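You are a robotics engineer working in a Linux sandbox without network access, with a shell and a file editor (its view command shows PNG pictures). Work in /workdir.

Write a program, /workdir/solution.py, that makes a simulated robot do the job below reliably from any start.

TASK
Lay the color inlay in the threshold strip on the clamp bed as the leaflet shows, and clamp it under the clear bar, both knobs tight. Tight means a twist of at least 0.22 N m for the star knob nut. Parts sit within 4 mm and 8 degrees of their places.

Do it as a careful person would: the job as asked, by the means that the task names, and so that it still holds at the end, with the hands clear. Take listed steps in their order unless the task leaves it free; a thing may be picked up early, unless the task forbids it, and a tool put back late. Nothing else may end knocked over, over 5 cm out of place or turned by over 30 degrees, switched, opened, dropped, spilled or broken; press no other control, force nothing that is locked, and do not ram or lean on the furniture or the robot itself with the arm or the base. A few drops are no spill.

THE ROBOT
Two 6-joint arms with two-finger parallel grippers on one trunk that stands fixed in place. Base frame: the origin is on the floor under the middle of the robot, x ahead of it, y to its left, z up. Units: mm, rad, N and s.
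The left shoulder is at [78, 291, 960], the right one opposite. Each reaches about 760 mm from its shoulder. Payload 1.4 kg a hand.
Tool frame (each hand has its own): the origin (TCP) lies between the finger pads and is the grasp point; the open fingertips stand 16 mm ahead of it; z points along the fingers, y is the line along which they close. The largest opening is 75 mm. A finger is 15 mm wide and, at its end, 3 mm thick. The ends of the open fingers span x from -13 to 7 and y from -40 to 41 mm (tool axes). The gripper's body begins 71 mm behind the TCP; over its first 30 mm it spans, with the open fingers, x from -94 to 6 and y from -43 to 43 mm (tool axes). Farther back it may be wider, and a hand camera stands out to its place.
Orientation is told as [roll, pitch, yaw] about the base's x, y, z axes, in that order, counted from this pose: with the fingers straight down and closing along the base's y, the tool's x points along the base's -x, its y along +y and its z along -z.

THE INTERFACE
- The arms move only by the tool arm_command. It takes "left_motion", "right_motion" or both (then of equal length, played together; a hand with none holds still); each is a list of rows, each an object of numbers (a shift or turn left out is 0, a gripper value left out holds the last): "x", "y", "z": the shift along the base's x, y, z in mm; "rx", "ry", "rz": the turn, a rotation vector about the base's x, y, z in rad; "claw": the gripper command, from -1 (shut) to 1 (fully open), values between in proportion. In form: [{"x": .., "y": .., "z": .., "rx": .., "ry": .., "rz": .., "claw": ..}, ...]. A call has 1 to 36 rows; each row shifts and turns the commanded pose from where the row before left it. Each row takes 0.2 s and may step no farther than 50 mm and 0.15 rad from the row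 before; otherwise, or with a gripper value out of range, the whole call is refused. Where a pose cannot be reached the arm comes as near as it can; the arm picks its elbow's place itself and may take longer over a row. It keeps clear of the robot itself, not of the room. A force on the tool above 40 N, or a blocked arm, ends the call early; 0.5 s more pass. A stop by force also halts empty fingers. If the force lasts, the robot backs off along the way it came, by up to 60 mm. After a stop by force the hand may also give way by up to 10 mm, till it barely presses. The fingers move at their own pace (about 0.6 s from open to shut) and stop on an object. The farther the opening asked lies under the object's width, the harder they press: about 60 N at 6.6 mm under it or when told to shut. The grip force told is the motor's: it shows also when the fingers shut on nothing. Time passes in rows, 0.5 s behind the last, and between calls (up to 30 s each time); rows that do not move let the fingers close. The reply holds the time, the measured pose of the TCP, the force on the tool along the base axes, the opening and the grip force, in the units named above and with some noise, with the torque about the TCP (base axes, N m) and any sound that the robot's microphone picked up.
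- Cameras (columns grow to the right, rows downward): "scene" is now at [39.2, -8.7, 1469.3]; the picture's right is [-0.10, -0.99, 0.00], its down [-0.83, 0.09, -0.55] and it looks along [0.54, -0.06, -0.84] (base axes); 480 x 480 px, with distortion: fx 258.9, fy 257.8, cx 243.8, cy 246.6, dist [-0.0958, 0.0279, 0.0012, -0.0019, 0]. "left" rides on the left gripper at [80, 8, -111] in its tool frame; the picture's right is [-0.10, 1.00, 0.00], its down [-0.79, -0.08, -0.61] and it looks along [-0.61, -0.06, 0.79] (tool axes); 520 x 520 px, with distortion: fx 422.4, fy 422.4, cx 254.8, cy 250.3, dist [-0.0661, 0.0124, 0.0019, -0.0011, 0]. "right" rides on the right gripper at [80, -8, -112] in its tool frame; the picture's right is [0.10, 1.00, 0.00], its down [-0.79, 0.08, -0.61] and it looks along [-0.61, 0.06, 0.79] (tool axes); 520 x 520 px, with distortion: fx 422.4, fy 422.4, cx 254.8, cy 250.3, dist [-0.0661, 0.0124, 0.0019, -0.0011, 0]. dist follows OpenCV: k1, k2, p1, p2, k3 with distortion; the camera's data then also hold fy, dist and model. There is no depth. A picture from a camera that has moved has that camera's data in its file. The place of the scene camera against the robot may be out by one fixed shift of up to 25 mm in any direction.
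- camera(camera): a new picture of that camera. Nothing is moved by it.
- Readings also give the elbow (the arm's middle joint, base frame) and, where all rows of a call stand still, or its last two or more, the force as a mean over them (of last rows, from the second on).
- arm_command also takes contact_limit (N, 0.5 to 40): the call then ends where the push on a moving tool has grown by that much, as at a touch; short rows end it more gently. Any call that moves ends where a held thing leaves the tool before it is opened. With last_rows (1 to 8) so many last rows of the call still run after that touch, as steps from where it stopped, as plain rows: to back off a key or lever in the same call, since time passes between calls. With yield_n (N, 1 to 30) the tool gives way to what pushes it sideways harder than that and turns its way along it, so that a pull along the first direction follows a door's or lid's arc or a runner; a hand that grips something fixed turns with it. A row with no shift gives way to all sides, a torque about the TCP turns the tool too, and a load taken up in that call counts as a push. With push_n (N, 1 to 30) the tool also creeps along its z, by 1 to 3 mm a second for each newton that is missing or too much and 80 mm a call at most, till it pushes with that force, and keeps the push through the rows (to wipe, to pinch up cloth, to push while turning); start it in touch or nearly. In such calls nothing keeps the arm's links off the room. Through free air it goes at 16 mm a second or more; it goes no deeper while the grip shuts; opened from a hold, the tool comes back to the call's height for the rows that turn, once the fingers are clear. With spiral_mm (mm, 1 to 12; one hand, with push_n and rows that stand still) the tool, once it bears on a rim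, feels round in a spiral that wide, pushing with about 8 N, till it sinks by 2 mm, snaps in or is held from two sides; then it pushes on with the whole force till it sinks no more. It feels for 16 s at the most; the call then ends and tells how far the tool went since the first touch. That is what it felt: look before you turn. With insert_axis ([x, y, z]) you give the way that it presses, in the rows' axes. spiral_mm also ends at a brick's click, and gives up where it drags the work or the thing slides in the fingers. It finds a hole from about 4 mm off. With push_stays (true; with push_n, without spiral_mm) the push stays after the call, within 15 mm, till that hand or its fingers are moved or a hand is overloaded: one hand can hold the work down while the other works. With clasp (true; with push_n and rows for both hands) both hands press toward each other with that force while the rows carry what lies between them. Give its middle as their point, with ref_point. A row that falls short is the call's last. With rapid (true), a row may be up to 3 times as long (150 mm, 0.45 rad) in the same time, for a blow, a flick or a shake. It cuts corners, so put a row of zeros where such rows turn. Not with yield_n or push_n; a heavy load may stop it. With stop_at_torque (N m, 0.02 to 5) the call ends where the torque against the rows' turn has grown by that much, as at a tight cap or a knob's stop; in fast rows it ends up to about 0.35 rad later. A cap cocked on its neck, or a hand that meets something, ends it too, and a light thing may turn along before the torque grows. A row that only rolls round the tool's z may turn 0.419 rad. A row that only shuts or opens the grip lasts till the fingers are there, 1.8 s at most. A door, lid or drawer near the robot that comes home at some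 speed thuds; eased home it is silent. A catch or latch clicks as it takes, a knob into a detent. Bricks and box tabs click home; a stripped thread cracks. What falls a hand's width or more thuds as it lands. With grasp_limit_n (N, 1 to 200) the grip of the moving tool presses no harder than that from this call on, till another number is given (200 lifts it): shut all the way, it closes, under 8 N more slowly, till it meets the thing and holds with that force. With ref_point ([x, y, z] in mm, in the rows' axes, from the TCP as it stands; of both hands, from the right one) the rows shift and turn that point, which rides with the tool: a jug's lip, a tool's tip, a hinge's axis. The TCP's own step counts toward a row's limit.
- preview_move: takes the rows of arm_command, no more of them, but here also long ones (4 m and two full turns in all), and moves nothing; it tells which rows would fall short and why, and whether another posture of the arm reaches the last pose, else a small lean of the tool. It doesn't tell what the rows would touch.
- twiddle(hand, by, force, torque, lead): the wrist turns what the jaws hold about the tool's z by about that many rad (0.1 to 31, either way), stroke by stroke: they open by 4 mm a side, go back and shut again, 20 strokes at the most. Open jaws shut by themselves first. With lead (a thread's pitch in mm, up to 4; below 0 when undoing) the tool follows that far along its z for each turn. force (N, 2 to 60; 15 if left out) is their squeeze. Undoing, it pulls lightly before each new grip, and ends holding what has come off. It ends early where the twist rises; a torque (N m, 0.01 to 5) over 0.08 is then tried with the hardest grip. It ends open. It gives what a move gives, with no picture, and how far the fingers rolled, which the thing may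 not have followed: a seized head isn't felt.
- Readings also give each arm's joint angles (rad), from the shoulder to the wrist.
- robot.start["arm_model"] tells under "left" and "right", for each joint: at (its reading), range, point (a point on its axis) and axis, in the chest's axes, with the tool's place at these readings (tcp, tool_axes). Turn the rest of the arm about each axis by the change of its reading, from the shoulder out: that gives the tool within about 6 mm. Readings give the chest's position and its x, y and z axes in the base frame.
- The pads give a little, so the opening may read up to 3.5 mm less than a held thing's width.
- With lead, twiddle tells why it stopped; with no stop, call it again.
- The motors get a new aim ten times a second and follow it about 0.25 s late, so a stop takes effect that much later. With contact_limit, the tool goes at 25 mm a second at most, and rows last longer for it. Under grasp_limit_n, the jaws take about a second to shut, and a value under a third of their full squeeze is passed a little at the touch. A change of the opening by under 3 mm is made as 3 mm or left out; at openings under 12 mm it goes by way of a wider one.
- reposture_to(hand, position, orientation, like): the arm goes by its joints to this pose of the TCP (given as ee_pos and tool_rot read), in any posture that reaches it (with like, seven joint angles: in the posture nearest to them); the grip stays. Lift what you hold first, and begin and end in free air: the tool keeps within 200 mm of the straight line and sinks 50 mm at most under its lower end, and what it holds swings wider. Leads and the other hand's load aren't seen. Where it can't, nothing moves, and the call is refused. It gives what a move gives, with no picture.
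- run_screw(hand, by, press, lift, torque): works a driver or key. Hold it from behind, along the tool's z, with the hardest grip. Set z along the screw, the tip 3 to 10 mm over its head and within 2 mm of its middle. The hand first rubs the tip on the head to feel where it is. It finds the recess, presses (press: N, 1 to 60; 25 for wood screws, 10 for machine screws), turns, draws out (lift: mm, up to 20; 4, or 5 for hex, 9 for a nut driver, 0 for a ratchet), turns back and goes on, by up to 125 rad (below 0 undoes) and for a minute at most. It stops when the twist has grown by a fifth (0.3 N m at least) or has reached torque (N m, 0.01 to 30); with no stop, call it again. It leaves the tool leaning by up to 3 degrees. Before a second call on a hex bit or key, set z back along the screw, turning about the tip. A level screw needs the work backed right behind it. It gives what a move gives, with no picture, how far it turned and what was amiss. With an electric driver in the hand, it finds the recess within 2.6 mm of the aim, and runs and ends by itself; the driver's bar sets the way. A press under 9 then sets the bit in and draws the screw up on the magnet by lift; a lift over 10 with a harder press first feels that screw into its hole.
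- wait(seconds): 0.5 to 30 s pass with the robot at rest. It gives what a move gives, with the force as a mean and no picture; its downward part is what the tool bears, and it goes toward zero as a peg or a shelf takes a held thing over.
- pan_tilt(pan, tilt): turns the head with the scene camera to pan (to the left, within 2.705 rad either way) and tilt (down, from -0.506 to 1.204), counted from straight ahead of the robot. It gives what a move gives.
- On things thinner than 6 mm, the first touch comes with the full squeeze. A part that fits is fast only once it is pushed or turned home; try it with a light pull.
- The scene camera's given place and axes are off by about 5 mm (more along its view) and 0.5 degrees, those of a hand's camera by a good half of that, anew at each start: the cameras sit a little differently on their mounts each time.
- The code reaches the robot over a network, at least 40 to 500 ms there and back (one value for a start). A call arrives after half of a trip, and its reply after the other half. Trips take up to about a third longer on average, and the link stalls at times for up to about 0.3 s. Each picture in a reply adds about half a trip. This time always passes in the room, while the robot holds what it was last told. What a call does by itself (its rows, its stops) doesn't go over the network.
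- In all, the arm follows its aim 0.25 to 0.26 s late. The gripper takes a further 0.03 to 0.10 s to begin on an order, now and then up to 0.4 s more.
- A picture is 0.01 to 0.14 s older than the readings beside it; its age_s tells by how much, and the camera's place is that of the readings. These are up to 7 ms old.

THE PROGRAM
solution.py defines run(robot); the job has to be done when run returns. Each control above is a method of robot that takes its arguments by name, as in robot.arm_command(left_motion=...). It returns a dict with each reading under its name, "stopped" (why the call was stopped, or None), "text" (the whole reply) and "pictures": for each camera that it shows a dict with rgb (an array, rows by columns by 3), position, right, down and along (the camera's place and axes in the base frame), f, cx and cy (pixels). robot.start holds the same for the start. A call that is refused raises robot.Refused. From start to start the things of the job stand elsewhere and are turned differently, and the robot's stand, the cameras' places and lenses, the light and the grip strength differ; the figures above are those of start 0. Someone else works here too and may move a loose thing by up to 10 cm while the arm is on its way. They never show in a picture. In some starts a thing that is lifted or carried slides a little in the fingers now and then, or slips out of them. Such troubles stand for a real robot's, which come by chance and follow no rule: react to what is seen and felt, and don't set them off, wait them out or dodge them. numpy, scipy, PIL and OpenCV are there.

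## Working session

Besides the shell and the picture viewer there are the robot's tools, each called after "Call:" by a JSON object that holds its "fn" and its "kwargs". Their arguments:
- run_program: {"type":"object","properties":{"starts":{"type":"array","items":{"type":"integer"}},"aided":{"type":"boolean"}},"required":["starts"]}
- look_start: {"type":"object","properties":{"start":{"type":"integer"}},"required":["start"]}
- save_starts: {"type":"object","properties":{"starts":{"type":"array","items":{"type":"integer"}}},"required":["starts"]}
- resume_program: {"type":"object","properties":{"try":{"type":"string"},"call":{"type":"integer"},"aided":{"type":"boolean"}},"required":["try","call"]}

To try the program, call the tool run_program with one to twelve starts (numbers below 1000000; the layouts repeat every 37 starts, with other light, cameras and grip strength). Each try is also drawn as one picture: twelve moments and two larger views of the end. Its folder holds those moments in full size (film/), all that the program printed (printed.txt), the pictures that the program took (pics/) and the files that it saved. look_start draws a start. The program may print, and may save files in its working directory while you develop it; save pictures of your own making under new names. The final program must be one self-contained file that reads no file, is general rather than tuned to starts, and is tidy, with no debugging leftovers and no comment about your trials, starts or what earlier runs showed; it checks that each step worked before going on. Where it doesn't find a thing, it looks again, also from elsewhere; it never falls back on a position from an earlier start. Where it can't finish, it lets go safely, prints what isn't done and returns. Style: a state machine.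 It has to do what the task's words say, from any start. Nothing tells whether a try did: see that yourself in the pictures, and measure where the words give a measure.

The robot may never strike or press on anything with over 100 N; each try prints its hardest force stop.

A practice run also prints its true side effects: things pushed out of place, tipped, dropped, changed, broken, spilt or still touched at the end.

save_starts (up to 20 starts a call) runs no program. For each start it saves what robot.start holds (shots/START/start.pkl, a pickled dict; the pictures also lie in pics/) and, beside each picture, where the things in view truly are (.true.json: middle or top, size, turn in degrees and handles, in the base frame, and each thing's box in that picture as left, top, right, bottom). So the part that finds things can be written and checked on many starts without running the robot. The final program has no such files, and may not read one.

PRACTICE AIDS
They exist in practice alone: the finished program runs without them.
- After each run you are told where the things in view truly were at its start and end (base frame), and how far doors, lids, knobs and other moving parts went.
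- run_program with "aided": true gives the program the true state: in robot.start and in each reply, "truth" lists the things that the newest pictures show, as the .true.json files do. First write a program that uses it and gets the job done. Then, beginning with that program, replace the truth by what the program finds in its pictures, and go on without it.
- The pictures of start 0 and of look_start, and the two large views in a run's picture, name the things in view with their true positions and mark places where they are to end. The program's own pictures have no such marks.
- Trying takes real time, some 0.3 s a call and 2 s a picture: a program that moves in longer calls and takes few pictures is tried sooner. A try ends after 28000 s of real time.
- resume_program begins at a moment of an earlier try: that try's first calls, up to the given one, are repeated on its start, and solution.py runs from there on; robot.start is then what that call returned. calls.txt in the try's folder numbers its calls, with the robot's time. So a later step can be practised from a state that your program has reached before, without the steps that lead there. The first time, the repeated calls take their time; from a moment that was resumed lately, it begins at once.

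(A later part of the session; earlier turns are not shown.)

```bash
cd /workdir && cat src/00_head.py src/10_geom.py src/20_arm.py
```

```text
"""Lays the colour inlay in the threshold strip and clamps it under the clear bar."""

import collections
import enum
import itertools
import math

import cv2
import numpy as np
from scipy.optimize import least_squares
from scipy.spatial import ConvexHull
from scipy.spatial.transform import Rotation

# ----------------------------------------------------------------- geometry

UP = np.array([0.0, 0.0, 1.0])
FINGERS_DOWN = np.diag([-1.0, 1.0, -1.0])


def spin(axis, angle):
    """The rotation about axis 0, 1 or 2; an array of angles gives an array of rotations."""
    R = np.zeros(np.shape(angle) + (3, 3))
    i, j = (axis + 1) % 3, (axis + 2) % 3
    R[..., axis, axis] = 1
    R[..., i, i] = R[..., j, j] = np.cos(angle)
    R[..., j, i] = np.sin(angle)
    R[..., i, j] = -R[..., j, i]
    return R


def rot_x(angle):
    return spin(0, angle)


def rot_y(angle):
    return spin(1, angle)


def rot_z(angle):
    return spin(2, angle)


def rot_exp(v):
    v = np.asarray(v, float)
    angle = np.linalg.norm(v, axis=-1)[..., None, None]
    K = np.cross(np.eye(3), v[..., None, :])
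    return np.eye(3) + np.sinc(angle / math.pi) * K + np.sinc(angle / math.tau) ** 2 / 2 * K @ K


def rot_log(R):
    return Rotation.from_matrix(R.reshape(-1, 3, 3)).as_rotvec().reshape(R.shape[:-1])


def unit(v):
    v = np.asarray(v, float)
    return v / (np.linalg.norm(v, axis=-1, keepdims=True) + 1e-12)


def wrap(a, period=math.tau):
    return (a + period / 2) % period - period / 2


def pose(p=(0, 0, 0), R=np.eye(3)):
    T = np.zeros(np.broadcast_shapes(np.shape(p)[:-1], np.shape(R)[:-2]) + (4, 4))
    T[..., :3, 3], T[..., :3, :3], T[..., 3, 3] = p, R, 1
    return T


def inverse(T):
    R = np.swapaxes(T[..., :3, :3], -1, -2)
    return pose(-(R @ T[..., :3, 3:])[..., 0], R)


def apply(T, points):
    moved = np.asarray(points, float) @ np.swapaxes(T[..., :3, :3], -1, -2)
    return moved + (T[:3, 3] if T.ndim == 2 else T[..., None, :3, 3])


def shifted(T, d):
    return pose(T[..., :3, 3] + d, T[..., :3, :3])


def nudged(T, x):
    """T shifted by x[:3] and turned by x[3:] about its own origin, in the parent's axes."""
    return pose(T[..., :3, 3] + x[..., :3], rot_exp(x[..., 3:]) @ T[..., :3, :3])


def offset(T, origin):
    """The x for which nudged(origin, x) is T."""
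    turn = rot_log(T[..., :3, :3] @ np.swapaxes(origin[..., :3, :3], -1, -2))
    return np.concatenate([T[..., :3, 3] - origin[..., :3, 3], turn], axis=-1)


def distance(A, B):
    x = offset(A, B)
    return np.linalg.norm(x[:3]), np.linalg.norm(x[3:])


def heading(T):
    return math.atan2(T[1, 0], T[0, 0])


def tilt(T):
    return math.acos(np.clip(T[2, 2], -1, 1))


def attitude(yaw, lean=0.0, roll=0.0):
    """Hand turned by yaw, leaning about its closing axis, which roll takes out of level."""
    return rot_z(yaw) @ rot_x(roll) @ rot_y(lean) @ FINGERS_DOWN


def grid(*axes):
    """Every combination of the given values, as one flat array for each axis."""
    return [a.ravel() for a in np.meshgrid(*axes, indexing="ij")]


def degrees(first, last, step):
    return np.radians(np.arange(first, last + step / 2, step))


def logistic(x):
    return 1 / (1 + np.exp(-np.clip(x, -30, 30)))


class Solid:
    """A convex body with points sampled along its edges, from a least radius outward."""

    def __init__(self, corners, spacing=2.0, fillet=0.0, beyond=0.0):
        hull = ConvexHull(corners)
        self.corners = hull.points[hull.vertices]
        self.fillet = fillet
        planes = []
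        for e in hull.equations:
            if not any(e[:3] @ p[:3] > 0.99999 for p in planes):
                planes.append(e)
        self.planes = np.array(planes)
        on = abs(self.corners @ self.planes[:, :3].T + self.planes[:, 3]) < 0.02
        rows = []
        for i, j in itertools.combinations(range(len(self.corners)), 2):
            faces = np.nonzero(on[i] & on[j])[0]
            if len(faces) == 2:
                a, d = self.corners[i], self.corners[j] - self.corners[i]
                count = max(1, int(np.linalg.norm(d) / spacing))
                normals = self.planes[faces, :3].ravel()
                rows += [np.r_[a + d * k / (count + 1), unit(d), normals, np.linalg.norm(d) / count]
                         for k in range(1, count + 1)]
        rows = np.array([row for row in rows if math.hypot(*row[:2]) >= beyond])
        self.points, self.tangents, self.face_a, self.face_b, self.lengths = np.split(rows, [3, 6, 9, 12], axis=1)

    def hollowed(self):
        """Turns the edges into those of a recess of this shape, open at the top."""
        level = abs(self.tangents[:, 2]) < 0.5
        self.points, self.tangents, self.lengths = self.points[level], self.tangents[level], self.lengths[level]
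        self.face_a = -(self.face_a + self.face_b)[level] * (1, 1, 0)
        self.face_b = 0 * self.face_a + UP
        return self

    def hides(self, eye, points, margin=0.0):
        """Whether the sight lines from eye to the points pass through the body (its own frame)."""
        grown = self.planes[:, 3] - self.fillet - margin
        start = self.planes[:, :3] @ eye + grown
        rate = (points - eye) @ self.planes[:, :3].T
        t = -start / np.where(abs(rate) < 1e-9, 1e-9, rate)
        enter = np.where(rate < 0, t, 0).max(axis=1)
        leave = np.where(rate >= 0, t, 1).min(axis=1)
        return enter < leave


def prism(outline, low, high):
    return [(x, y, z) for x, y in outline for z in (low, high)]


def box(length, width, low, high):
    return prism([(i * length / 2, j * width / 2) for i in (-1, 1) for j in (-1, 1)], low, high)


def lathe(profile, centre=(0, 0), sides=16):
    turns = np.arange(sides) * 2 * math.pi / sides
    return [(centre[0] + r * math.cos(a), centre[1] + r * math.sin(a), z) for r, z in profile for a in turns]




# ----------------------------------------------------------------- the arms

UPPER_ARM, FOREARM, FOREARM_BEND = 264.0, math.hypot(245, 60), math.atan2(60, 245)
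SHOULDER_LINK, WRIST_LINK = 20.0, 74.0
TCP_FROM_WRIST = np.array([43.8, 0.0, 166.3])
JOINT_LOW = np.array([-2.583, -1.536, 0.035, -1.536, 0.035, -2.059])
JOINT_HIGH = np.array([3.019, 2.059, 3.054, 1.536, 3.107, 2.059])
FRICTION = np.array([2.4, 5.6, 2.0, 2.8, 3.8, 3.7]) / 1000
FULL_OPENING = 75.0
UNMODELLED = np.diag(np.array([0.4, 0.4, 0.4, 0.001, 0.001, 0.001]) ** 2)


class Setback(Exception):
    """A step did not work out; the state machine decides how to go on."""


def shoulder(side):
    return np.array([60.0, -300.0 * side, 960.0])


def forward(side, q):
    """Tool poses in the base frame for joint angles q (the six that move)."""
    swing, lift, elbow, wrist, sideways, roll = np.moveaxis(q, -1, 0)
    tip, fore = lift + elbow + wrist - math.pi, lift + elbow - FOREARM_BEND
    out = SHOULDER_LINK + UPPER_ARM * np.sin(lift) + FOREARM * np.sin(fore) - WRIST_LINK * np.sin(tip)
    up = UPPER_ARM * np.cos(lift) + FOREARM * np.cos(fore) - WRIST_LINK * np.cos(tip)
    R = rot_z(side * swing) @ rot_y(tip) @ rot_x(side * (math.pi / 2 - sideways)) @ rot_z(-side * roll)
    R = R @ FINGERS_DOWN
    p = np.stack([out * np.cos(swing), side * out * np.sin(swing), up], axis=-1)
    return pose(p + shoulder(side) + R @ TCP_FROM_WRIST, R)


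def backward(side, T):
    """Joint angles for tool poses, and how far the elbow is from stretched out, in mm."""
    w = T[..., :3, 3] - T[..., :3, :3] @ TCP_FROM_WRIST - shoulder(side)
    swing = np.arctan2(w[..., 1], w[..., 0])
    R = rot_z(-swing) @ T[..., :3, :3]
    tip, sideways = np.arctan2(-R[..., 0, 2], -R[..., 2, 2]), np.arcsin(np.clip(R[..., 1, 2], -1, 1))
    R = rot_x(-sideways) @ rot_y(-tip) @ R @ FINGERS_DOWN
    out = np.hypot(w[..., 0], w[..., 1]) - SHOULDER_LINK + WRIST_LINK * np.sin(tip)
    up = w[..., 2] + WRIST_LINK * np.cos(tip)
    span = np.hypot(out, up)
    bend = np.arccos(np.clip((span ** 2 - UPPER_ARM ** 2 - FOREARM ** 2) / (2 * UPPER_ARM * FOREARM), -1, 1))
    lift = np.arctan2(out, up) - np.arctan2(FOREARM * np.sin(bend), UPPER_ARM + FOREARM * np.cos(bend))
    elbow = bend + FOREARM_BEND
    roll = -side * np.arctan2(R[..., 1, 0], R[..., 0, 0])
    q = [side * swing, lift, elbow, tip + math.pi - lift - elbow, math.pi / 2 - side * sideways, roll]
    return np.stack(q, axis=-1), UPPER_ARM + FOREARM - span


def gravity_torques(side, q):
    """Rough torques of the arm's own weight on its joints, in N m."""
    swing, lift, elbow, wrist, sideways, roll = np.moveaxis(q, -1, 0)
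    tip = lift + elbow + wrist - math.pi
    upper, fore = UPPER_ARM * np.sin(lift), FOREARM * np.sin(lift + elbow - FOREARM_BEND)
    bent = rot_y(tip) @ rot_x(side * (math.pi / 2 - sideways))
    R = bent @ rot_z(-side * roll) @ FINGERS_DOWN
    hand = R @ np.array([20.0, 0.0, 60.0])
    moment = np.cross(hand, -0.9 * UP)
    at_wrist = 0.9 * hand[..., 0] - 1.15 * WRIST_LINK * np.sin(tip)
    at_elbow = at_wrist + 2.0 * fore
    torques = [0 * swing, at_elbow + 3.3 * upper, at_elbow, at_wrist,
               -side * (moment * bent[..., 0]).sum(-1), side * (moment * R[..., 2]).sum(-1)]
    return np.stack(torques, axis=-1) / 102


class Calibration:
    """Where a hand truly is on the bench, given its joint readings; learnt from pictures.

    The unknowns are the joints' zero errors, their sag under load and their play, small
    displacements of the arm's foot and of the hand on the wrist, and a smooth drift of the hand's
    place with the posture, which is largest where the elbow is nearly straight.
    """

    ZERO, SAG, PLAY, FOOT, FLANGE, DRIFT = (slice(6 * k, 6 * k + 6 if k < 5 else None) for k in range(6))
    SPREAD = np.r_[[0.03] * 6, 1e-6, 0.003, 0.003, 0.015, 0.02, 0.02, 0.002, [0.0007] * 5,
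                   [18.0] * 3, [0.012] * 3, [1.0] * 3, [0.004] * 3,
                   np.outer([1.5] * 6 + [0], [1, 1, 1]).ravel() + np.r_[[0] * 18, 6, 1, 2]]

    def __init__(self, side, base):
        self.side, self.base = side, base
        self.x = np.zeros(len(self.SPREAD))
        self.covariance = np.diag(self.SPREAD ** 2)
        self.sightings = []
        self.slack = np.zeros(6)
        self.last_miss = np.eye(4)

    def moved(self, change):
        """Follows each joint through its play, from -1 to 1."""
        self.slack = np.clip(self.slack + change / 0.004, -1, 1)

    def modelled(self, q, slack, x):
        straight = np.logaddexp(0, (0.98 - q[..., 2:3]) / 0.04) * 0.1
        shapes = np.concatenate([q - (0.2, 0.8, 1.0, 1.1, 1.57, 0.0), straight], axis=-1) * (1, 1, 1, 1, 1, 0.3, 1)
        drift = (shapes[..., None] * x[..., self.DRIFT].reshape(*x.shape[:-1], 7, 3)).sum(axis=-2)
        true = q + x[..., self.ZERO] + x[..., self.SAG] * gravity_torques(self.side, q) + x[..., self.PLAY] * slack
        T = shifted(forward(self.side, true), (rot_z(self.side * q[..., 0]) @ drift[..., None])[..., 0])
        foot = pose(shoulder(self.side))
        return self.base @ nudged(foot, x[..., self.FOOT]) @ inverse(foot) @ T @ nudged(np.eye(4), x[..., self.FLANGE])

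    def slopes(self, q, slack):
        steps = self.SPREAD * 1e-3
        T = self.modelled(q[:, None], slack[:, None], self.x + np.diag(steps))
        return np.swapaxes(offset(T, self.modelled(q, slack, self.x)[:, None]), 1, 2) / steps

    def tool(self, q):
        return self.modelled(q, self.slack, self.x) @ self.last_miss

    def joints(self, T):
        """The readings at which the tool is truly at T, and whether the arm can get there."""
        told = inverse(self.base) @ T
        for _ in range(4):
            q, spare = backward(self.side, told)
            told = forward(self.side, q) @ inverse(self.tool(q)) @ T
        q, spare = backward(self.side, told)
        inside = np.all((q > JOINT_LOW + 0.05) & (q < JOINT_HIGH - 0.05), axis=-1)
        return q, inside & (spare > 4)

    def noise(self, J):
        loose = J[..., self.ZERO] * (0.0015, 0.0005, 0.0005, 0.0015, 0.0012, 0.0012)
        return loose @ np.swapaxes(loose, -1, -2) + UNMODELLED

    def doubt(self, q):
        J = self.slopes(q[None], self.slack[None])[0]
        return J @ self.covariance @ J.T + self.noise(J)

    def learn(self, q, T, information):
        """Takes in that the tool was seen at T."""
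        noise = self.noise(self.slopes(q[None], self.slack[None])[0])
        weight = np.linalg.inv(np.eye(6) + information @ noise) @ information
        self.sightings.append((q, self.slack, T, (weight + weight.T) / 2))
        Q, slack, seen, W = (np.array(column) for column in zip(*self.sightings[-120:]))
        prior = np.diag(self.SPREAD ** -2.0)
        for _ in range(3):
            J, e = self.slopes(Q, slack), offset(self.modelled(Q, slack, self.x), seen)
            trust = 1 / (1 + np.einsum("ni,nij,nj->n", e, W, e) / 40)
            JW = np.swapaxes(J, 1, 2) @ W * trust[:, None, None]
            self.covariance = np.linalg.inv(prior + (JW @ J).sum(axis=0))
            self.x = self.x - self.covariance @ (prior @ self.x + np.einsum("naj,nj->a", JW, e))
        self.last_miss = inverse(self.modelled(q, self.slack, self.x)) @ T


def between(a, b, shares):
    return np.add(a, np.outer(shares, np.subtract(b, a)))


def eased(count):
    """Shares of a way for count rows, with a gentle start and end."""
    speed = np.minimum(1, np.minimum(np.arange(1, count + 1), np.arange(count, 0, -1)) / 3)
    return np.cumsum(speed) / speed.sum()


class Arm:
    """Moves one arm through true poses on the bench.

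    Each joint stays behind its aim by a sag that changes slowly with posture and load, and by a
    drag against the way that it last went. Both are kept track of, and made up for in fine moves.
    """

    def __init__(self, robot, name):
        self.robot, self.name = robot, name
        self.side = 1 if name == "right" else -1
        self.model = Calibration(self.side, np.eye(4))
        self.q = np.delete(robot.start[name + "_joint angles"], 2)
        self.read(robot.start)
        self.aim, self.sag, self.drag = self.q, np.zeros(6), np.zeros(6)
        self.told_mount = inverse(forward(self.side, self.q)) @ View(robot.start["pictures"][name]).told
        self.mount = self.told_mount
        self.held = self.in_hand = None

    def read(self, reply):
        R = Rotation.from_euler("xyz", reply[self.name + "_tool_rot"]).as_matrix()
        q = backward(self.side, pose(reply[self.name + "_ee_pos"], R @ FINGERS_DOWN))[0]
        self.model.moved(q - self.q)
        self.q = q
        self.opening = float(reply[self.name + "_grip_width"])
        self.moment = np.array(reply[self.name + "_moment"], float)

    @property
    def tool(self):
        return self.model.tool(self.q)

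    def reaches(self, T):
        return self.model.joints(T)[1]

    def rows(self, aims, rest):
        """The rows of a call that goes through the aims, which are joint angles, and then stands still."""
        aims = np.array([self.aim, *aims, *[aims[-1] if len(aims) else self.aim] * rest])
        for change in np.diff(aims, axis=0):
            self.drag = np.clip(self.drag + change, -FRICTION, FRICTION)
        self.aim, poses = aims[-1], forward(self.side, aims)
        return [dict(zip(("x", "y", "z", "rx", "ry", "rz"), map(float, step))) for step in offset(poses[1:], poses[:-1])]

    def play(self, aims, rest=1, opening=None, **options):
        rows = self.rows(aims, rest)
        if opening is not None:
            rows[0]["claw"] = float(np.clip(2 * opening / FULL_OPENING - 1, -1, 1))
        for first in range(0, len(rows), 36):
            reply = self.robot.arm_command(**{self.name + "_motion": rows[first:first + 36]}, **options)
            self.read(reply)
            if reply["stopped"]:
                self.aim = self.q
                raise Setback(f"the {self.name} arm was stopped: {reply['stopped']}")

    def sampled(self, way, step):
        """As few points on way(shares), a curve of joint angles, as the step in mm allows."""
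        for count in itertools.count(2):
            aims = way(np.r_[0, eased(count)])
            x = offset(forward(self.side, aims[1:]), forward(self.side, aims[:-1]))
            if np.linalg.norm(x[:, :3], axis=1).max() < step and np.linalg.norm(x[:, 3:], axis=1).max() < min(0.12, step / 80):
                return aims[1:]

    def feel_sag(self, weight):
        self.sag = self.sag + weight * (self.aim - self.q - self.drag - self.sag)

    def sweep(self, way, step=42.0, opening=None):
        self.play(self.sampled(way, step), 2, opening)
        self.feel_sag(1.0)

    def way_to(self, T, step):
        """Aims that first take up the joints' friction and then lead to the true pose T."""
        end, reachable = self.model.joints(T)
        if not reachable:
            raise Setback(f"the {self.name} arm does not reach there")
        drag = FRICTION * np.clip((end - self.q) / 0.002, -1, 1)
        start = self.aim - self.drag + drag
        return [start, *self.sampled(lambda shares: between(start, end + self.sag + drag, shares), step)]

    def move(self, T, step=6.0, opening=None):
        """A short, fine move through free air."""
        self.play(self.way_to(T, step), 1, opening)
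        self.feel_sag(0.5)
        log("     move", show(offset(self.tool, T)), "sag", self.sag * 1000)  #dbg

    def settle(self, T, within=0.7, axes=(1, 1, 0.5), tries=4):
        for _ in range(tries):
            self.move(T)
            error = offset(self.tool, T)
            if np.linalg.norm(error[:3] * axes) < within and np.linalg.norm(error[3:]) < 0.012:
                return

    def press(self, T, step=2.0):
        """Heads for T, which may lie a little beyond what the hand meets; returns by how much it falls short."""
        self.play(self.way_to(T, step), 2)
        log("     press", show(offset(self.tool, T)))  #dbg
        return offset(self.tool, T)

    def relax(self):
        """Takes the strain out of the joints, so that the hand stays put when it lets go."""
        self.play(between(self.aim, self.q + self.sag, (0.5, 1)))
        self.drag = np.zeros(6)

    def set_opening(self, opening, force=200):
        self.play([], opening=opening, grasp_limit_n=force)
        self.play([], rest=2)
```

```bash
cd /workdir && cat src/80_work.py src/90_job.py dev/debug.py
```

```text
# ----------------------------------------------------------------- handling

STRIP_PLACE = shifted(ACROSS, BED_TOP * UP)


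def raised(T, height):
    """A hand's pose backed off square to its closing axis."""
    return shifted(T, height * unit(UP - T[:3, 1] * T[2, 1]))


def in_axes(R, doubt):
    return np.kron(np.eye(2), R) @ doubt @ np.kron(np.eye(2), R.T)


class Worker:
    """The single acts of the job: taking a thing, putting it down, laying it in its place."""

    def __init__(self, bench):
        self.bench = bench
        self.strip = bench.all_of(STRIP)[0]

    def place_of(self, kind, place):
        return STRIP_PLACE if kind is STRIP else self.strip.T @ kind.seats[place]

    def remeasure(self, thing, view):
        """Fits a resting thing anew in a picture; it is forgotten if it is not there."""
        if thing.kind.radius < 50:
            return self.bench.notice(view, thing)
        self.bench.notice(view)
        T = refit_slab([view], thing.kind, thing.T, self.bench.covers([thing]), 14, 0.6)
        thing.forget()
        thing.T = T

    def take(self, planner):
        """Looks closely at the thing, grips and lifts it. Returns the arm that holds it."""
        bench, thing, looked = self.bench, planner.thing, None
        for _ in range(4):
            plan = planner.pick(looked)
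            if plan is None:
                raise Setback(f"no grip on the {thing.kind.name} is in reach")
            arm = plan.arm
            log("plan", thing.kind.name, arm.name, plan.cost, plan.flush, describe(plan.T), plan.T[:3, 3], plan.opening)  #dbg
            if looked is arm and np.all(np.less(distance(raised(plan.T, 45), arm.tool), (30, 0.35))):
                break
            bench.use(arm)
            bench.travel(arm, raised(plan.T, 45), FULL_OPENING)
            self.remeasure(thing, bench.look(arm))
            if thing.T is None:
                raise Setback(f"the {thing.kind.name} is not where it was")
            looked = arm
        planner.failed.append(plan.T)
        arm.move(raised(plan.T, 17), 10, plan.opening)
        arm.settle(raised(plan.T, 11), 1.5)
        if np.linalg.norm(arm.press(plan.T, 4)[:3]) > 1.5:
            arm.press(plan.T)
        arm.relax()
        log("  at grip", show(offset(arm.tool, plan.T)))  #dbg
        arm.set_opening(0, thing.kind.force)
        log("  closed", arm.opening, show(offset(arm.tool, plan.T)))  #dbg
        if not plan.opening - 28 < arm.opening < plan.opening - 3 or arm.opening < 6:
            self.release(arm, plan.opening)
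            raise Setback(f"the grip on the {thing.kind.name} missed")
        arm.held, arm.in_hand = thing, inverse(arm.tool) @ thing.T
        arm.move(shifted(arm.tool, 30 * UP))
        arm.feel_sag(1.0)
        self.fit_held(arm, [bench.look(arm)], fresh=True)
        planner.failed.pop()
        return arm

    def fit_held(self, arm, views, fresh=False):
        """Measures how the held thing sits in the hand."""
        thing, starts = arm.held, [arm.in_hand]
        kind = thing.kind
        if fresh:
            jaw = max(kind.jaws, key=lambda jaw: abs(arm.in_hand[1, :3] @ jaw.axis))
            axis = arm.in_hand[:3, :3] @ jaw.axis
            grip = apply(inverse(arm.in_hand), 12 * UP) if kind.radius > 50 else jaw.centre
            grip = grip * (1, 0, 1) if kind.radius > 50 else grip
            R = rot_exp(np.cross(axis, (0, np.sign(axis[1]), 0))) @ arm.in_hand[:3, :3]
            starts.append(pose(apply(arm.in_hand, grip) * (1, 0, 1) - R @ grip, R))
        turn = 2.5 / kind.radius if kind.radius < 50 else 0.02
        doubt, fits = in_axes(arm.tool[:3, :3], spread(2.5, 1.5, 2, turn / 3, turn / 2, turn / 2)), []
        for start in starts:
            T = arm.tool @ start
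            fits.append(fit_edges(views, T, thing_outline(kind, T, self.bench.covers([thing])), doubt, narrowing(10)))
        fit = max(fits, key=lambda fit: fit.count)
        log("  held", fit.share, fit.count, "moved", show(offset(inverse(arm.tool) @ fit.T, arm.in_hand)), "opening", arm.opening)  #dbg
        if arm.opening < 6 or fit.share < 0.45:
            raise Setback(f"the {kind.name} does not sit in the hand as it should")
        thing.T, arm.in_hand = fit.T, inverse(arm.tool) @ fit.T

    def release(self, arm, opening=None):
        """Opens the fingers a little and draws the hand up."""
        self.bench.carry(arm)
        arm.relax()
        arm.set_opening(arm.opening + 11 if opening is None else opening)
        arm.held = None
        arm.move(raised(arm.tool, 40), 8)
        arm.play([], 3, FULL_OPENING)

    def put_aside(self, arm, planner):
        """Puts the held thing down at the board's front, as upright as the hand can turn it."""
        bench, thing = self.bench, arm.held
        cost, poses = planner.staging(arm, arm.in_hand[None])
        if not np.isfinite(cost[0]):
            raise Setback(f"there is no place to put the {thing.kind.name} down")
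        log("stage", cost[0], describe(poses[0]), poses[0][:3, 3], np.degrees(tilt(poses[0] @ arm.in_hand)))  #dbg
        bench.travel(arm, shifted(poses[0], 25 * UP))
        bench.look(arm)
        arm.move(shifted(poses[0], 10 * UP))
        arm.press(shifted(poses[0], -2 * UP), 3)
        self.release(arm)
        self.remeasure(thing, bench.look(arm))

    def hand_at(self, arm, T, height=0.0):
        return shifted(T, height * UP) @ inverse(arm.in_hand)

    def observe(self, arm, point):
        """A picture of a point on the held thing from the other hand's camera."""
        bench, other = self.bench, self.bench.other(arm)
        cloud = np.vstack([apply(arm.tool, bench.moving_points(arm)[:len(hand_points(arm, 0))]), apply(arm.model.base, shoulder(arm.side))[None]])
        busy = [(Solid(cloud, 1e3, fillet=45.0), np.eye(4))]
        T = bench.vantage(other, point, 230, None, 0.6, busy)
        if T is None:
            return []
        bench.travel(other, T, FULL_OPENING)
        return [bench.look(other)]

    def lay_slab(self, arm, goal, clear):
        """Brings the strip or the bar over its pins or studs, checks it with both cameras and lowers it."""
        bench, thing = self.bench, arm.held
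        bench.travel(arm, self.hand_at(arm, goal, clear + 25))
        arm.move(self.hand_at(arm, goal, clear + 6))
        end = apply(goal, (0, 0, clear)) + (0, arm.side * (thing.kind.size[0] / 2 - 25), 0)
        for attempt in range(4):
            views = self.observe(arm, end) if attempt == 0 else [bench.look(bench.other(arm))]
            self.fit_held(arm, [bench.look(arm)] + views)
            error = offset(thing.T, goal)
            log("  over", show(error))  #dbg
            arm.settle(self.hand_at(arm, goal, clear + 3), 0.6)
            if np.linalg.norm(error[:2]) + 150 * abs(error[5]) < 1.5:
                break
        arm.press(self.hand_at(arm, goal, -4), 3)
        bench.carry(arm)
        log("  down", show(offset(thing.T, goal)))  #dbg
        bench.look(bench.other(arm))  #dbg
        self.release(arm)
        thing.T = STRIP_PLACE if thing is self.strip else goal

    def fit_inlay(self, view):
        """Fits the strip and the pieces in it as one body, so that they agree with this picture."""
        bench, strip = self.bench, self.strip
        parts = [strip] + [thing for thing in bench.things if thing.laid and thing.kind in PIECES]
        outlines = [(inverse(strip.T) @ part.T, thing_outline(part.kind, part.T, bench.covers([part]))) for part in parts]

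        def outline(view, eye, reach):
            for M, own in outlines:
                for points, tangents, out, likeness in own(view, apply(inverse(M), eye), reach):
                    yield apply(M, points), tangents @ M[:3, :3].T, out @ M[:3, :3].T, likeness

        fit = fit_edges([view], strip.T, outline, spread(1.0, 1.2, 0.6, 0.003, 0.003, 0.006), narrowing(8), STRIP_PLACE)
        log("  inlay", fit.share, fit.count, show(offset(fit.T, strip.T)))  #dbg
        if fit.share > 0.5:
            for part, (M, _) in zip(parts, outlines):
                part.T = fit.T @ M
        return fit

    def lay_piece(self, arm, goal, last):
        """Sets a piece into the groove by feel.

        It comes down tipped, a little aside and inward of its seat, so that its low edge is sure to
        enter. That edge is drawn against its wall, the piece is levelled and slid out to its neighbour.
        """
        bench, kind = self.bench, arm.held.kind
        seat = inverse(self.strip.T) @ goal
        gap, tip = (2.7 if last else 4.5), math.radians(4.5)

        def hand(height, inward, aside=0.0, tip=0.0):
            across = -kind.long_side * aside
            T = shifted(seat, (-np.sign(seat[0, 3]) * inward, 0, 0))
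            T = T @ pose((kind.slant * across, across, height), rot_x(-kind.long_side * tip))
            return self.hand_at(arm, self.strip.T @ T)

        bench.travel(arm, hand(40, gap, 2.5, tip))
        for attempt in range(3):
            arm.move(hand(18, gap, 2.5, tip))
            view = bench.look(arm)
            self.fit_inlay(view)
            self.fit_held(arm, [view])
            arm.settle(hand(16, gap, 2.5, tip), 0.8 if last else 1.5)
            if not last:
                arm.settle(hand(7, gap, 2.5, tip), 1.2)
            arm.press(hand(-1.5, gap, 2.5, tip), 3)
            log("  down", show(offset(arm.tool, hand(0, gap))))  #dbg
            if offset(arm.tool, hand(0, gap))[2] > 7:
                continue
            arm.press(hand(-2, gap, -2.5, tip))
            log("  wall", show(offset(arm.tool, hand(0, gap))))  #dbg
            arm.press(hand(-3, gap, -1.0))
            log("  level", show(offset(arm.tool, hand(0, gap))))  #dbg
            if not last:
                arm.press(hand(-2, -3))
                log("  slid", show(offset(arm.tool, hand(0, 0))))  #dbg
            return self.release(arm)
        raise Setback(f"the {kind.name} does not go into the groove")

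    def check_piece(self, arm, thing, goal):
        """How far a piece that was let go lies from its seat."""
        seat = inverse(self.strip.T) @ goal
        view = self.bench.look(arm)
        self.fit_inlay(view)
        T = self.strip.T @ seat @ (HALF_TURN if thing.T[:3, 0] @ goal[:3, 0] < 0 else np.eye(4))
        fit = fit_edges([view], T, thing_outline(thing.kind, T, self.bench.covers([thing])), spread(2, 3, 1, 0.08, 0.08, 0.08), narrowing(12))
        thing.T = fit.T
        log("  lies", fit.share, fit.count, show(offset(fit.T, T)))  #dbg


# ----------------------------------------------------------------- the state machine

State = enum.Enum("State", "SURVEY CHOOSE FIND TAKE SHIFT LAY CHECK RECOVER RETIRE DONE")
Step = collections.namedtuple("Step", "kind place")
STEPS = [Step(STRIP, 0), *(Step(piece, place) for piece in PIECES for place in (0, 1))]
MOST_SETBACKS, MOST_GRIPS = 6, 10


class Job:
    """Goes through the leaflet's steps; each state does its part and names the state to follow."""

    def __init__(self, robot):
        self.robot = robot
        self.bench = Bench(robot)
        self.worker = Worker(self.bench)
        self.done = {}
        self.step = self.thing = self.planner = self.arm = self.trouble = None
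        self.setbacks, self.grips = collections.Counter(), collections.Counter()

    def run(self):
        state = State.SURVEY
        while state is not State.DONE:
            log("STATE", state.name, self.step and (self.step.kind.name, self.step.place), CALLS())  #dbg
            try:
                state = getattr(self, state.name.lower())()
            except (Setback, self.robot.Refused) as trouble:
                self.trouble = trouble
                log("SETBACK", trouble)  #dbg
                state = {State.RECOVER: State.RETIRE, State.RETIRE: State.DONE}.get(state, State.RECOVER)
        left = [step.kind.name for step in STEPS if step not in self.done]
        print(f"Not done: {', '.join(left)} ({self.trouble})." if left else "The inlay is laid and clamped.")

    def survey(self):
        self.bench.survey()
        return State.CHOOSE

    def choose(self):
        """Takes up the first step that is not done, with the loose thing nearest to its place."""
        self.step = next((step for step in STEPS if step not in self.done), None)
        if self.step is None:
            return State.RETIRE
        goal = self.worker.place_of(*self.step)

        def remoteness(thing):
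            place = thing.last_place if thing.T is None else thing.middle
            return 400 if place is None else abs(place[1] - 3 * goal[1, 3])

        self.thing = min((thing for thing in self.bench.all_of(self.step.kind) if not thing.laid), key=remoteness)
        self.planner = Planner(self.bench, self.thing, goal)
        return State.FIND

    def find(self):
        self.bench.search([self.thing], self.thing.last_place)
        if self.thing.T is None:
            raise Setback(f"a {self.thing.kind.name} cannot be found")
        return State.TAKE

    def take(self):
        self.grips[self.step] += 1
        self.arm = self.worker.take(self.planner)
        return State.LAY if self.planner.laying(self.arm, self.arm.in_hand[None])[0][0] < 6 else State.SHIFT

    def shift(self):
        """The grip will not do for laying the thing: it is put down where a better one can be had."""
        if self.grips[self.step] > MOST_GRIPS:
            raise Setback(f"no grip will do for laying the {self.thing.kind.name}")
        self.worker.put_aside(self.arm, self.planner)
        return State.FIND

    def lay(self):
        goal = self.planner.laying(self.arm, self.arm.in_hand[None])[1][0]
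        if self.step.kind is STRIP:
            self.worker.lay_slab(self.arm, goal, 8)
        else:
            self.worker.lay_piece(self.arm, goal, self.step == (PIECES[-1], 1))
        return State.CHECK

    def check(self):
        if self.step.kind is STRIP:
            self.worker.fit_inlay(self.bench.look(self.arm))
        else:
            self.worker.check_piece(self.arm, self.thing, self.planner.goal)
        self.thing.laid, self.done[self.step] = True, self.thing
        return State.CHOOSE

    def recover(self):
        """Empties the hands and has another go at the step, unless it has failed too often."""
        self.setbacks[self.step] += 1
        for arm in self.bench.arms:
            if arm.held:
                self.worker.put_aside(arm, self.planner)
        if self.setbacks[self.step] > MOST_SETBACKS:
            return State.RETIRE
        return State.FIND if self.step else State.SURVEY

    def retire(self):
        for arm in self.bench.arms:
            self.bench.park(arm)
        return State.DONE


def run(robot):
    Job(robot).run()


import pickle, time as _time
VIEWS = []
_LOG = []
np.set_printoptions(precision=1, suppress=True, linewidth=200)
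def log(*a):
    if not _LOG: _LOG.append(open("dbg.txt", "w"))
    print(*[round(float(x), 2) if isinstance(x, (float, np.floating)) else x for x in a], file=_LOG[0], flush=True)
def show(x):
    return np.r_[x[:3], np.degrees(x[3:])]
def record(view, name, arm=None):
    d = dict(name=name, rgb=view.image.astype(np.uint8), T=view.T.copy(), told=view.told, focal=view.focal, centre=view.centre, dist=view.dist, free=np.packbits(view.free))
    if arm is not None:
        d.update(tool=arm.tool, mount=arm.mount, opening=arm.opening, q=arm.q, base=arm.model.base, pinned=view.pinned)
    view.index = len(VIEWS)
    VIEWS.append(None)
    with open("views.pkl", "ab") as f: pickle.dump(d, f)
def describe(T):
    y=T[:3,1]; yaw=np.arctan2(-y[0],y[1]); roll=np.arcsin(y[2]); z=(rot_z(yaw)@rot_x(roll)).T@T[:3,2]
    return 'y%d l%d r%d'%tuple(np.rint(np.degrees([yaw,np.arctan2(-z[0],-z[2]),roll])))

_N=[0,0.0]
def CALLS(): return "call %d t=%d" % tuple(_N)
class Counted:
    def __init__(self, robot): self._r=robot; self.start=robot.start; self.Refused=robot.Refused
    def __getattr__(self, name):
        def f(**k):
            r=getattr(self._r,name)(**k); _N[0]+=1; _N[1]=r.get("t",_N[1])
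            if r.get("sound") or "sound" in r["text"].lower() and "none" not in r["text"].lower().split("sound")[1][:12]: log("   SOUND", r["text"].lower().split("sound")[1][:90].replace("\n"," | "))
            if r.get("stopped"): log("   STOPPED", r["stopped"])
            return r
        return f
def run(robot):
    Job(Counted(robot)).run()
```

```bash
cd /workdir && cat src/30_view.py src/40_things.py src/50_fit.py
```

```text
# ----------------------------------------------------------------- pictures


def hues(colour):
    """Red and blue against green, and the brightness of green, all as logarithms."""
    logs = np.log(colour + 4)
    return np.stack([logs[..., 0] - logs[..., 1], logs[..., 2] - logs[..., 1], logs[..., 1]], axis=-1)


class View:
    """One picture, with the pose of its camera and the pixels that the hand leaves free."""

    def __init__(self, picture, T=None):
        self.image = picture["rgb"].astype(np.float32)
        self.size = self.image.shape[1::-1]
        self.focal = np.array([picture["f"], picture.get("fy", picture["f"])], float)
        self.centre = np.array([picture["cx"], picture["cy"]], float)
        self.dist = np.array(picture.get("dist", np.zeros(5)), float)
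        u, _, vt = np.linalg.svd(np.array([picture["right"], picture["down"], picture["along"]], float).T)
        self.told = pose(picture["position"], u @ vt)
        self.T = self.told if T is None else T
        self.free = np.ones(self.image.shape[:2], np.uint8)
        self.wood = None

    def pixels(self, local):
        """Pixels of points in the camera's frame; those out of sight land far outside."""
        depth = np.maximum(local[..., 2], 1e-3)
        x, y = np.clip(local[..., 0] / depth, -1.6, 1.6), np.clip(local[..., 1] / depth, -1.6, 1.6)
        k1, k2, p1, p2, k3 = self.dist
        r2 = x * x + y * y
        k = 1 + r2 * (k1 + r2 * (k2 + r2 * k3))
        bent = [x * k + 2 * p1 * x * y + p2 * (r2 + 2 * x * x), y * k + p1 * (r2 + 2 * y * y) + 2 * p2 * x * y]
        return np.stack(bent, axis=-1) * self.focal + self.centre

    def project(self, points):
        return self.pixels(apply(inverse(self.T), points))

    def rays(self, pixels):
        """Sight lines in the camera's frame, scaled to a depth of one."""
        K = np.array([[self.focal[0], 0, self.centre[0]], [0, self.focal[1], self.centre[1]], [0, 0, 1]])
        flat = cv2.undistortPoints(np.array(pixels, float).reshape(-1, 1, 2), K, self.dist).reshape(-1, 2)
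        return np.c_[flat, np.ones(len(flat))]

    def on_level(self, pixels, z):
        d = self.rays(pixels) @ self.T[:3, :3].T
        return self.T[:3, 3] + d * ((z - self.T[2, 3]) / np.minimum(d[:, 2], -1e-3))[:, None]

    def is_free(self, pixels, border=4):
        u, v = np.moveaxis(np.rint(pixels).astype(int), -1, 0)
        inside = (u >= border) & (v >= border) & (u < self.size[0] - border) & (v < self.size[1] - border)
        return inside & (self.free[v * inside, u * inside] > 0)

    def sample(self, pixels, image=None):
        at = np.asarray(pixels, np.float32)
        image = self.image if image is None else image
        return cv2.remap(image, at[..., 0], at[..., 1], cv2.INTER_LINEAR, borderMode=cv2.BORDER_REPLICATE)


def edge_points(solid, eye, creases=False):
    """The outline of a solid as seen from eye: points, tangents, outward directions, crease flags."""
    sight = unit(solid.points - eye)
    a, b = -(solid.face_a * sight).sum(1), -(solid.face_b * sight).sum(1)
    crease = np.minimum(a, b) > 0.15
    keep = ((a > 0) != (b > 0)) | (crease & creases)
    out = unit(np.cross(solid.tangents, sight))
    out *= np.where((out * (solid.face_a + solid.face_b)).sum(1) < 0, -1, 1)[:, None]
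    points = solid.points + solid.fillet * out
    return points[keep], solid.tangents[keep], out[keep], crease[keep]


def find_edges(view, T, points, tangents, out, reach, likeness=None, gap=2.5):
    """Searches across each model edge point for the picture's edge.

    Returns the points that were in sight, the lines found (in the camera's frame, scaled so that
    line . point / depth is a distance in pixels) and the strength of each edge.
    """
    M = inverse(view.T) @ T
    at = view.pixels(apply(M, points))
    along = unit(view.pixels(apply(M, points + 0.2 * tangents)) - at)
    across = along[:, ::-1] * [1, -1]
    across *= np.where((across * (view.pixels(apply(M, points + 0.2 * out)) - at)).sum(1) < 0, -1, 1)[:, None]
    seen = view.is_free(at) & (apply(M, points)[:, 2] > 20)
    if not seen.any():
        return np.zeros((0, 3)), np.zeros((0, 3)), np.zeros(0)
    points, at, along, across = points[seen], at[seen], along[seen], across[seen]
    pad = int(2 * gap)
    steps = np.arange(-int(2 * reach) - pad, int(2 * reach) + pad + 1) / 2
    probes = at[:, None] + steps[:, None] * across[:, None]
    profile = sum(view.sample(probes + k * along[:, None]) for k in (-1.5, -0.5, 0.5, 1.5)) / 4
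    n = len(steps)
    slope = np.linalg.norm(profile[:, pad + 2:n - pad + 2] - profile[:, pad - 2:n - pad - 2], axis=2)
    score = np.minimum(slope, 40 + 0.15 * slope) * view.is_free(probes[:, pad:-pad], 2)
    if likeness is not None:
        score = score * likeness(profile[:, :-2 * pad], profile[:, 2 * pad:])
    score[:, 1:-1] *= (slope[:, 1:-1] >= slope[:, :-2]) & (slope[:, 1:-1] >= slope[:, 2:])
    steps = steps[pad:-pad]
    best = 1 + np.argmax((score * np.exp(-0.5 * (steps / reach) ** 2))[:, 1:-1], axis=1)
    rows = np.arange(len(best))
    before, peak, after = (slope[rows, best + k] for k in (-1, 0, 1))
    fine = np.clip(0.25 * (before - after) / np.minimum(before - 2 * peak + after, -1e-6), -0.25, 0.25)
    found = at + (steps[best] + fine)[:, None] * across
    lines = np.cross(view.rays(found), view.rays(found + along))
    lines *= view.focal[0] / np.linalg.norm(lines[:, :2], axis=1, keepdims=True)
    return points, lines, score[rows, best]


def edge_errors(M, points, lines):
    """Pixel distances of model points from their lines, and the derivatives by nudged(M, x)."""
    arm = points @ M[:3, :3].T
    local = arm + M[:3, 3]
    errors = (lines * local).sum(1) / local[:, 2]
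    slope = (lines - errors[:, None] * UP) / local[:, 2:]
    return errors, np.c_[slope, np.cross(arm, slope)]




# ----------------------------------------------------------------- the things of the job
# The bench frame has the base's axes, and its origin on the board under the middle of the bed.
# Each thing's own frame has its length along x and its origin in the middle of its underside.

BOARD_HEIGHT, TABLE = 752.0, -12.0
BED_TOP, STUD_TOP, STUD_PLACE, STUD_RADIUS = 20.0, 60.3, 152.3, 4.0
STRIP_SIZE, GROOVE_SIZE = (264.0, 56.0, 12.0), (241.4, 30.6, 3.0)
GROOVE_FLOOR = STRIP_SIZE[2] - GROOVE_SIZE[2]
BAR_SIZE = (336.0, 34.0, 12.0)
PIECE_WIDTH, PIECE_HEIGHT, JOINT = 29.6, 12.1, 0.2
KNOB_HEIGHT, HUB_HEIGHT, HUB_RADIUS, LOBE_RADIUS = 23.0, 13.0, 10.0, 19.5
ACROSS = pose(R=rot_z(-math.pi / 2))
HALF_TURN = pose(R=rot_z(math.pi))

BED = Solid(box(92.5, 340.8, 3.4, BED_TOP - 1.8), 4.0, fillet=1.8)
BOARD = Solid(np.add(box(310.0, 800.0, TABLE, 0.0), (-20, 0, 0)), 6.0)
PINS = [Solid(lathe([(4, BED_TOP), (4, BED_TOP + 4.5), (2, BED_TOP + 7.8)], centre), 1.5)
        for centre in [(0, 136.9), (0, -136.9), *itertools.product((-32.7, 32.7), (-95.2, 95.2))]]
STUDS = [Solid(lathe([(STUD_RADIUS, BED_TOP), (STUD_RADIUS, STUD_TOP - 1.5), (3, STUD_TOP)], (0, y)), 2.0)
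         for y in (STUD_PLACE, -STUD_PLACE)]

# The leaflet's pattern, in the order of laying: for the left half of the groove, each piece's
# middle and the ends of its far and near sides. The right half is the same, turned half round.
PATTERN = [
    ("black", -105, (-15, 15), (-15, 3)),
    ("pink", -84, (-6, 18), (-18, 6)),
    ("green", -60, (-6, 6), (-18, 18)),
    ("brown", -36, (-18, 18), (-6, 6)),
    ("blue", -12, (-6, 18), (-18, 6)),
]

# Hues of level faces against the board's wood, and what is added on a side, over wood or table.
HUES = {
    "wood": (0, 0, -0.1), "shaded wood": (0.04, -0.12, -0.9), "table": (-0.15, 0.23, -0.15),
    "orange": (0.55, -0.4, -0.5), "white": (-0.13, 0.22, 0.3), "black": (-0.11, 0.21, -0.8),
    "pink": (0.1, 0.19, 0.0), "green": (-0.27, -0.12, -0.12), "brown": (0.2, -0.02, -0.45),
    "blue": (-0.36, 0.46, -0.26),
}
SHADES = np.array([(0.15, -0.2, -0.85), (0.02, -0.03, -0.85)])
HUE_WEIGHTS = np.array([1.0, 1.0, 0.3])


Jaw = collections.namedtuple("Jaw", "axis centre half_height shifts skews fit_to_lay")


class Kind:
    """The shape and colour of a loose part, the ways in which it can lie and the ways to grip it."""

    def __init__(self, name, colour, solids, downs, period, jaws, force):
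        self.name, self.colour, self.solids, self.period = name, colour, solids, period
        self.jaws, self.force = jaws, force
        self.corners = np.vstack([solid.corners for solid in solids])
        self.height = self.corners[:, 2].max()
        self.radius = np.linalg.norm(self.corners[:, :2], axis=1).max()
        self.middle = self.height / 2 * UP
        self.rim = np.vstack([self.corners, *(solid.points for solid in solids)])
        self.surface = np.vstack([self.corners[::1 + len(self.corners) // 20], self.rim[len(self.corners)::3]])
        self.edged = solids
        turns = np.cross(downs, -UP) + (1e-9, 0, 0)
        self.rests = rot_exp(unit(turns) * np.arccos(unit(downs) @ -UP)[:, None])
        ups = self.rests[:, 2]
        self.crowns = self.middle + 0.9 * ups * (ups @ (self.corners - self.middle).T).max(axis=1, keepdims=True)

    def likeness(self, colours, wood):
        """From 0 to 1, how well the colours suit some face of this kind."""
        off, misfits = (hues(colours) - wood - HUES[self.colour]) * HUE_WEIGHTS, []
        for shade in SHADES * HUE_WEIGHTS:
            depth = np.clip(off @ shade / (shade @ shade), -0.2, 1.3)
            misfits.append(((off - depth[..., None] * shade) ** 2).sum(-1))
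        return np.exp(-(np.minimum(*misfits) / 0.17 ** 2) ** 2)


class Piece(Kind):
    def __init__(self, colour, middle, far, near):
        half, level = PIECE_WIDTH / 2, PIECE_HEIGHT / 2
        outline = np.array([(far[0], half), (far[1], half), (near[1], -half), (near[0], -half)], float)
        outline[:, 0] += JOINT * np.array([1, -1, -1, 1])
        sides = unit((np.roll(outline, -1, axis=0) - outline) @ [(0, 1, 0), (-1, 0, 0)])
        period = math.pi if far[0] == -near[1] else math.tau
        centre = np.r_[max(far[0], near[0]) + min(far[1], near[1]), 0, 2 * level] / 2
        jaws = [Jaw(sides[0], centre, level, (-2.5, 0, 2.5), (0, 12, -12, 22, -22), True),
                Jaw(unit(sides[1] - sides[3]), centre * (0.5, 1, 1), level, (0,), (0, 12, -12), False),
                Jaw(UP, centre, 12, (0,), (0, 15, -15, 30, -30), False)]
        solid = Solid(prism(outline, 0, PIECE_HEIGHT), 3.0)
        super().__init__(colour + " piece", colour, [solid], [-UP, UP, *sides], period, jaws, 14)
        outward = (GROOVE_SIZE[0] - 240) / 2 + 2 * JOINT * (middle + 120) / 24
        seat = pose((middle - outward, 0, GROOVE_FLOOR))
        self.seats = [seat, HALF_TURN @ seat]
        self.long_side = 1 if far[1] - far[0] >= near[1] - near[0] else -1
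        self.slant = (far[0] - near[0]) / (2 * half)


class Knob(Kind):
    def __init__(self):
        turns = degrees(-20, 20, 8)
        lobe = (LOBE_RADIUS - 2.2 + 2.2 * np.cos(6 * turns))[:, None] * np.stack([np.cos(turns), np.sin(turns)], axis=1)
        pair = np.array(prism([*lobe, *-lobe], HUB_HEIGHT, KNOB_HEIGHT))
        star = [Solid(pair @ rot_z(turn), 4.0, beyond=16.3) for turn in degrees(0, 120, 60)]
        hub = Solid(lathe([(HUB_RADIUS, 0), (HUB_RADIUS, HUB_HEIGHT)], sides=12), 20.0)
        centre = (HUB_HEIGHT + KNOB_HEIGHT) / 2 * UP
        jaws = [Jaw(rot_z(turn)[:, 0], centre, 5, (0,), (0, 12, -12), True) for turn in degrees(30, 150, 60)]
        downs = [-UP, UP, (0, 1, 0), (0, 0.88, -0.47)]
        super().__init__("knob", "black", [*star, hub], downs, math.pi / 3, jaws, 20)
        self.edged = star


class Slab(Kind):
    def __init__(self, name, colour, size):
        shifts = np.arange(-size[0] / 2 + 12, size[0] / 2, (size[0] - 24) / 12)
        jaws = [Jaw(np.eye(3)[1], size[2] / 2 * UP, size[2] / 2, shifts, (0, 8, -8), True)]
        super().__init__(name, colour, [Solid(box(*size[:2], 0, size[2]), 3.0)], [-UP], math.pi, jaws, 45)
        self.size = size


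class Strip(Slab):
    def __init__(self):
        super().__init__("strip", "white", STRIP_SIZE)
        (length, width, height), (long, wide, _) = STRIP_SIZE, GROOVE_SIZE
        rims = [np.add(box(length, (width - wide) / 2, 0, height), (0, k * (width + wide) / 4, 0)) for k in (1, -1)]
        rims += [np.add(box((length - long) / 2, width, 0, height), (k * (length + long) / 4, 0, 0)) for k in (1, -1)]
        self.edged = [self.solids[0], Solid(box(long, wide, GROOVE_FLOOR, height), 3.1).hollowed()]
        self.solids = [Solid(corners, 1e3) for corners in (box(length, width, 0, GROOVE_FLOOR), *rims)]


def tint(hue):
    """The green that the clear bar adds to both the wood and the table."""
    return hue @ (-0.837, -0.546, 0.0)


class Thing:
    """A loose part, with its pose on the bench where that is known."""

    def __init__(self, kind):
        self.kind, self.T, self.last_place, self.laid = kind, None, None, False

    def forget(self):
        if self.T is not None:
            self.last_place = self.middle
        self.T, self.laid = None, False

    @property
    def middle(self):
        return apply(self.T, self.kind.middle)


PIECES = [Piece(*row) for row in PATTERN]
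KNOB, STRIP, BAR = Knob(), Strip(), Slab("bar", None, BAR_SIZE)

# One finger, with y counted outward from its pad.
FINGER_OUTER = np.array([[5.64, 3.22, 13.17], [5.84, 7.55, -11.96], [6.13, 24.87, -53.99]])
FINGER_INNER = np.array([[-7.49, -0.52, 12.38], [-51.3, 2.24, -35.8]])
FINGER_TIP = np.array([[4.22, 0.21, 16.97], [4.92, 2.03, 18.02]])
FINGER_LENGTH = 17.0


def both_fingers(points, opening):
    points = np.asarray(points, float) + (0, opening / 2, 0)
    return points, points * (1, -1, 1)


# ----------------------------------------------------------------- fitting shapes to pictures

Fit = collections.namedtuple("Fit", "T information share count")


def spread(*sigmas):
    return np.diag(np.array(sigmas, float) ** 2)


def narrowing(reach):
    return [*np.geomspace(reach, 2, 1 + int(math.log2(reach))), 2]


def fit_edges(views, T, outline, doubt, reaches, centre=None):
    """Moves a shape from pose T until its outline lies on the edges in the pictures.

    outline(view, eye, reach) yields (points, tangents, outward directions, likeness) in the shape's
    frame. doubt is the covariance of the pose about centre. The share of the fit is the part of
    the outline in sight that found its edge.
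    """
    centre, prior = T if centre is None else centre, np.linalg.inv(doubt)
    information, share, count = np.zeros((6, 6)), 0.0, 0
    for reach in reaches:
        matches, expected = [], 0
        for view in views:
            eye = apply(inverse(T), view.T[:3, 3])
            for points, tangents, out, likeness in outline(view, eye, reach):
                points, lines, strength = find_edges(view, T, points, tangents, out, reach, likeness)
                expected += len(points)
                matches.append((view.T, points[strength > 6], lines[strength > 6]))
        if sum(len(points) for _, points, _ in matches) < 6:
            return Fit(T, np.zeros((6, 6)), 0.0, 0)
        for _ in range(4):
            errors, slopes = [], []
            for camera, points, lines in matches:
                e, J = edge_errors(inverse(camera) @ T, points, lines)
                errors.append(e)
                slopes.append(J @ np.kron(np.eye(2), camera[:3, :3].T))
            e, J = np.concatenate(errors), np.vstack(slopes)
            w = 1 / (1 + (e / max(0.6, reach / 3)) ** 2) / max(1.8, reach / 3) ** 2
            information = J.T @ (J * w[:, None])
            T = nudged(T, -np.linalg.solve(information + prior, J.T @ (w * e) + prior @ offset(T, centre)))
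        count = int((abs(e) < 1.2).sum())
        share = count / expected
    return Fit(T, information, share, count)


DIRECTIONS = np.stack([np.cos(degrees(0, 345, 15)), np.sin(degrees(0, 345, 15))])


def extent(points):
    """How far a cloud of picture points reaches in each direction."""
    return (points @ DIRECTIONS).max(axis=-2)


class Blob:
    """A patch of one colour, by its extent on the camera's undistorted picture plane."""

    def __init__(self, view, mask):
        contour = max(cv2.findContours(mask, cv2.RETR_EXTERNAL, cv2.CHAIN_APPROX_NONE)[0], key=len)
        self.view, self.mask, self.area = view, mask, int(mask.sum())
        rim = contour[:, 0].astype(float)
        reach = view.rays(rim)[:, :2] @ DIRECTIONS * view.focal[0]
        self.extent = reach.max(axis=0) + 0.4
        self.whole = view.is_free(rim[reach.argmax(axis=0)] + 3 * DIRECTIONS.T, 1)
        self.middle = np.argwhere(mask).mean(axis=0)[::-1]

    def errors(self, corners, T):
        """By how many pixels the shape at T oversteps the patch; where that is cut off, only falling short counts."""
        local = apply(inverse(self.view.T) @ T, corners)
        over = extent(local[..., :2] / np.maximum(local[..., 2:], 10)) * self.view.focal[0] - self.extent
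        return np.where(self.whole, over, np.minimum(over, 0))

    def fit(self, corners, T, doubt):
        root = np.linalg.cholesky(doubt)

        def residuals(z):
            return np.r_[self.errors(corners, nudged(T, root @ z)) / 1.5, z]

        best = least_squares(residuals, np.zeros(6), loss="soft_l1", max_nfev=25)
        return nudged(T, root @ best.x), best.cost


def blobs(view, mask, smallest):
    mask = cv2.morphologyEx(mask.astype(np.uint8) & view.free, cv2.MORPH_OPEN, np.ones((3, 3), np.uint8))
    count, labels, stats, _ = cv2.connectedComponentsWithStats(mask, connectivity=4)
    found = [Blob(view, (labels == k).astype(np.uint8)) for k in range(1, count) if stats[k, 4] >= smallest]
    return sorted(found, key=lambda blob: -blob.area)


def finger_outline(opening):
    shares = np.linspace(0.15, 0.85, 12)
    edges = [(*FINGER_OUTER[:2], (0, 1, 0), shares), (*FINGER_OUTER[1:], (0, 1, 0), shares),
             (*FINGER_INNER, (0, -1, 0), shares), (*FINGER_TIP, (0, 0, 1), (0.4, 0.6))]
    points = np.vstack([between(a, b, s) for a, b, _, s in edges])
    tangents = np.vstack([np.tile(unit(b - a), (len(s), 1)) for a, b, _, s in edges])
    out = np.vstack([np.tile(o, (len(s), 1)) for _, _, o, s in edges])

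    def darker_inside(inside, outside):
        return np.clip((outside.sum(-1) - inside.sum(-1)) / 150, 0, 1) * (inside.max(-1) < 110)

    parts = [np.vstack(both_fingers(a, w)) for a, w in ((points, opening), (tangents, 0), (out, 0))]
    return lambda view, eye, reach: [(*parts, darker_inside)]


def find_mount(arm, picture):
    """Where the camera sits on the hand, from where it sees the open fingers."""
    view = View(picture, np.eye(4))
    doubt = spread(3, 3, 3, 0.002, 0.002, 0.002)
    fit = fit_edges([view], inverse(arm.told_mount), finger_outline(arm.opening), doubt, (22, 14, 8, 4, 3))
    return inverse(fit.T), fit.share


def hide_fingers(view, arm):
    covered = np.zeros_like(view.free)
    finger = np.vstack([FINGER_TIP, FINGER_OUTER, [(6, 32, -70), (-60, 2, -60)], FINGER_INNER[::-1]])
    for corners in both_fingers(finger, arm.opening):
        cv2.fillPoly(covered, [np.int32(view.pixels(apply(inverse(arm.mount), corners)))], 1)
    covered[372:] = 1
    view.free = 1 - cv2.dilate(covered, np.ones((9, 9), np.uint8))
```

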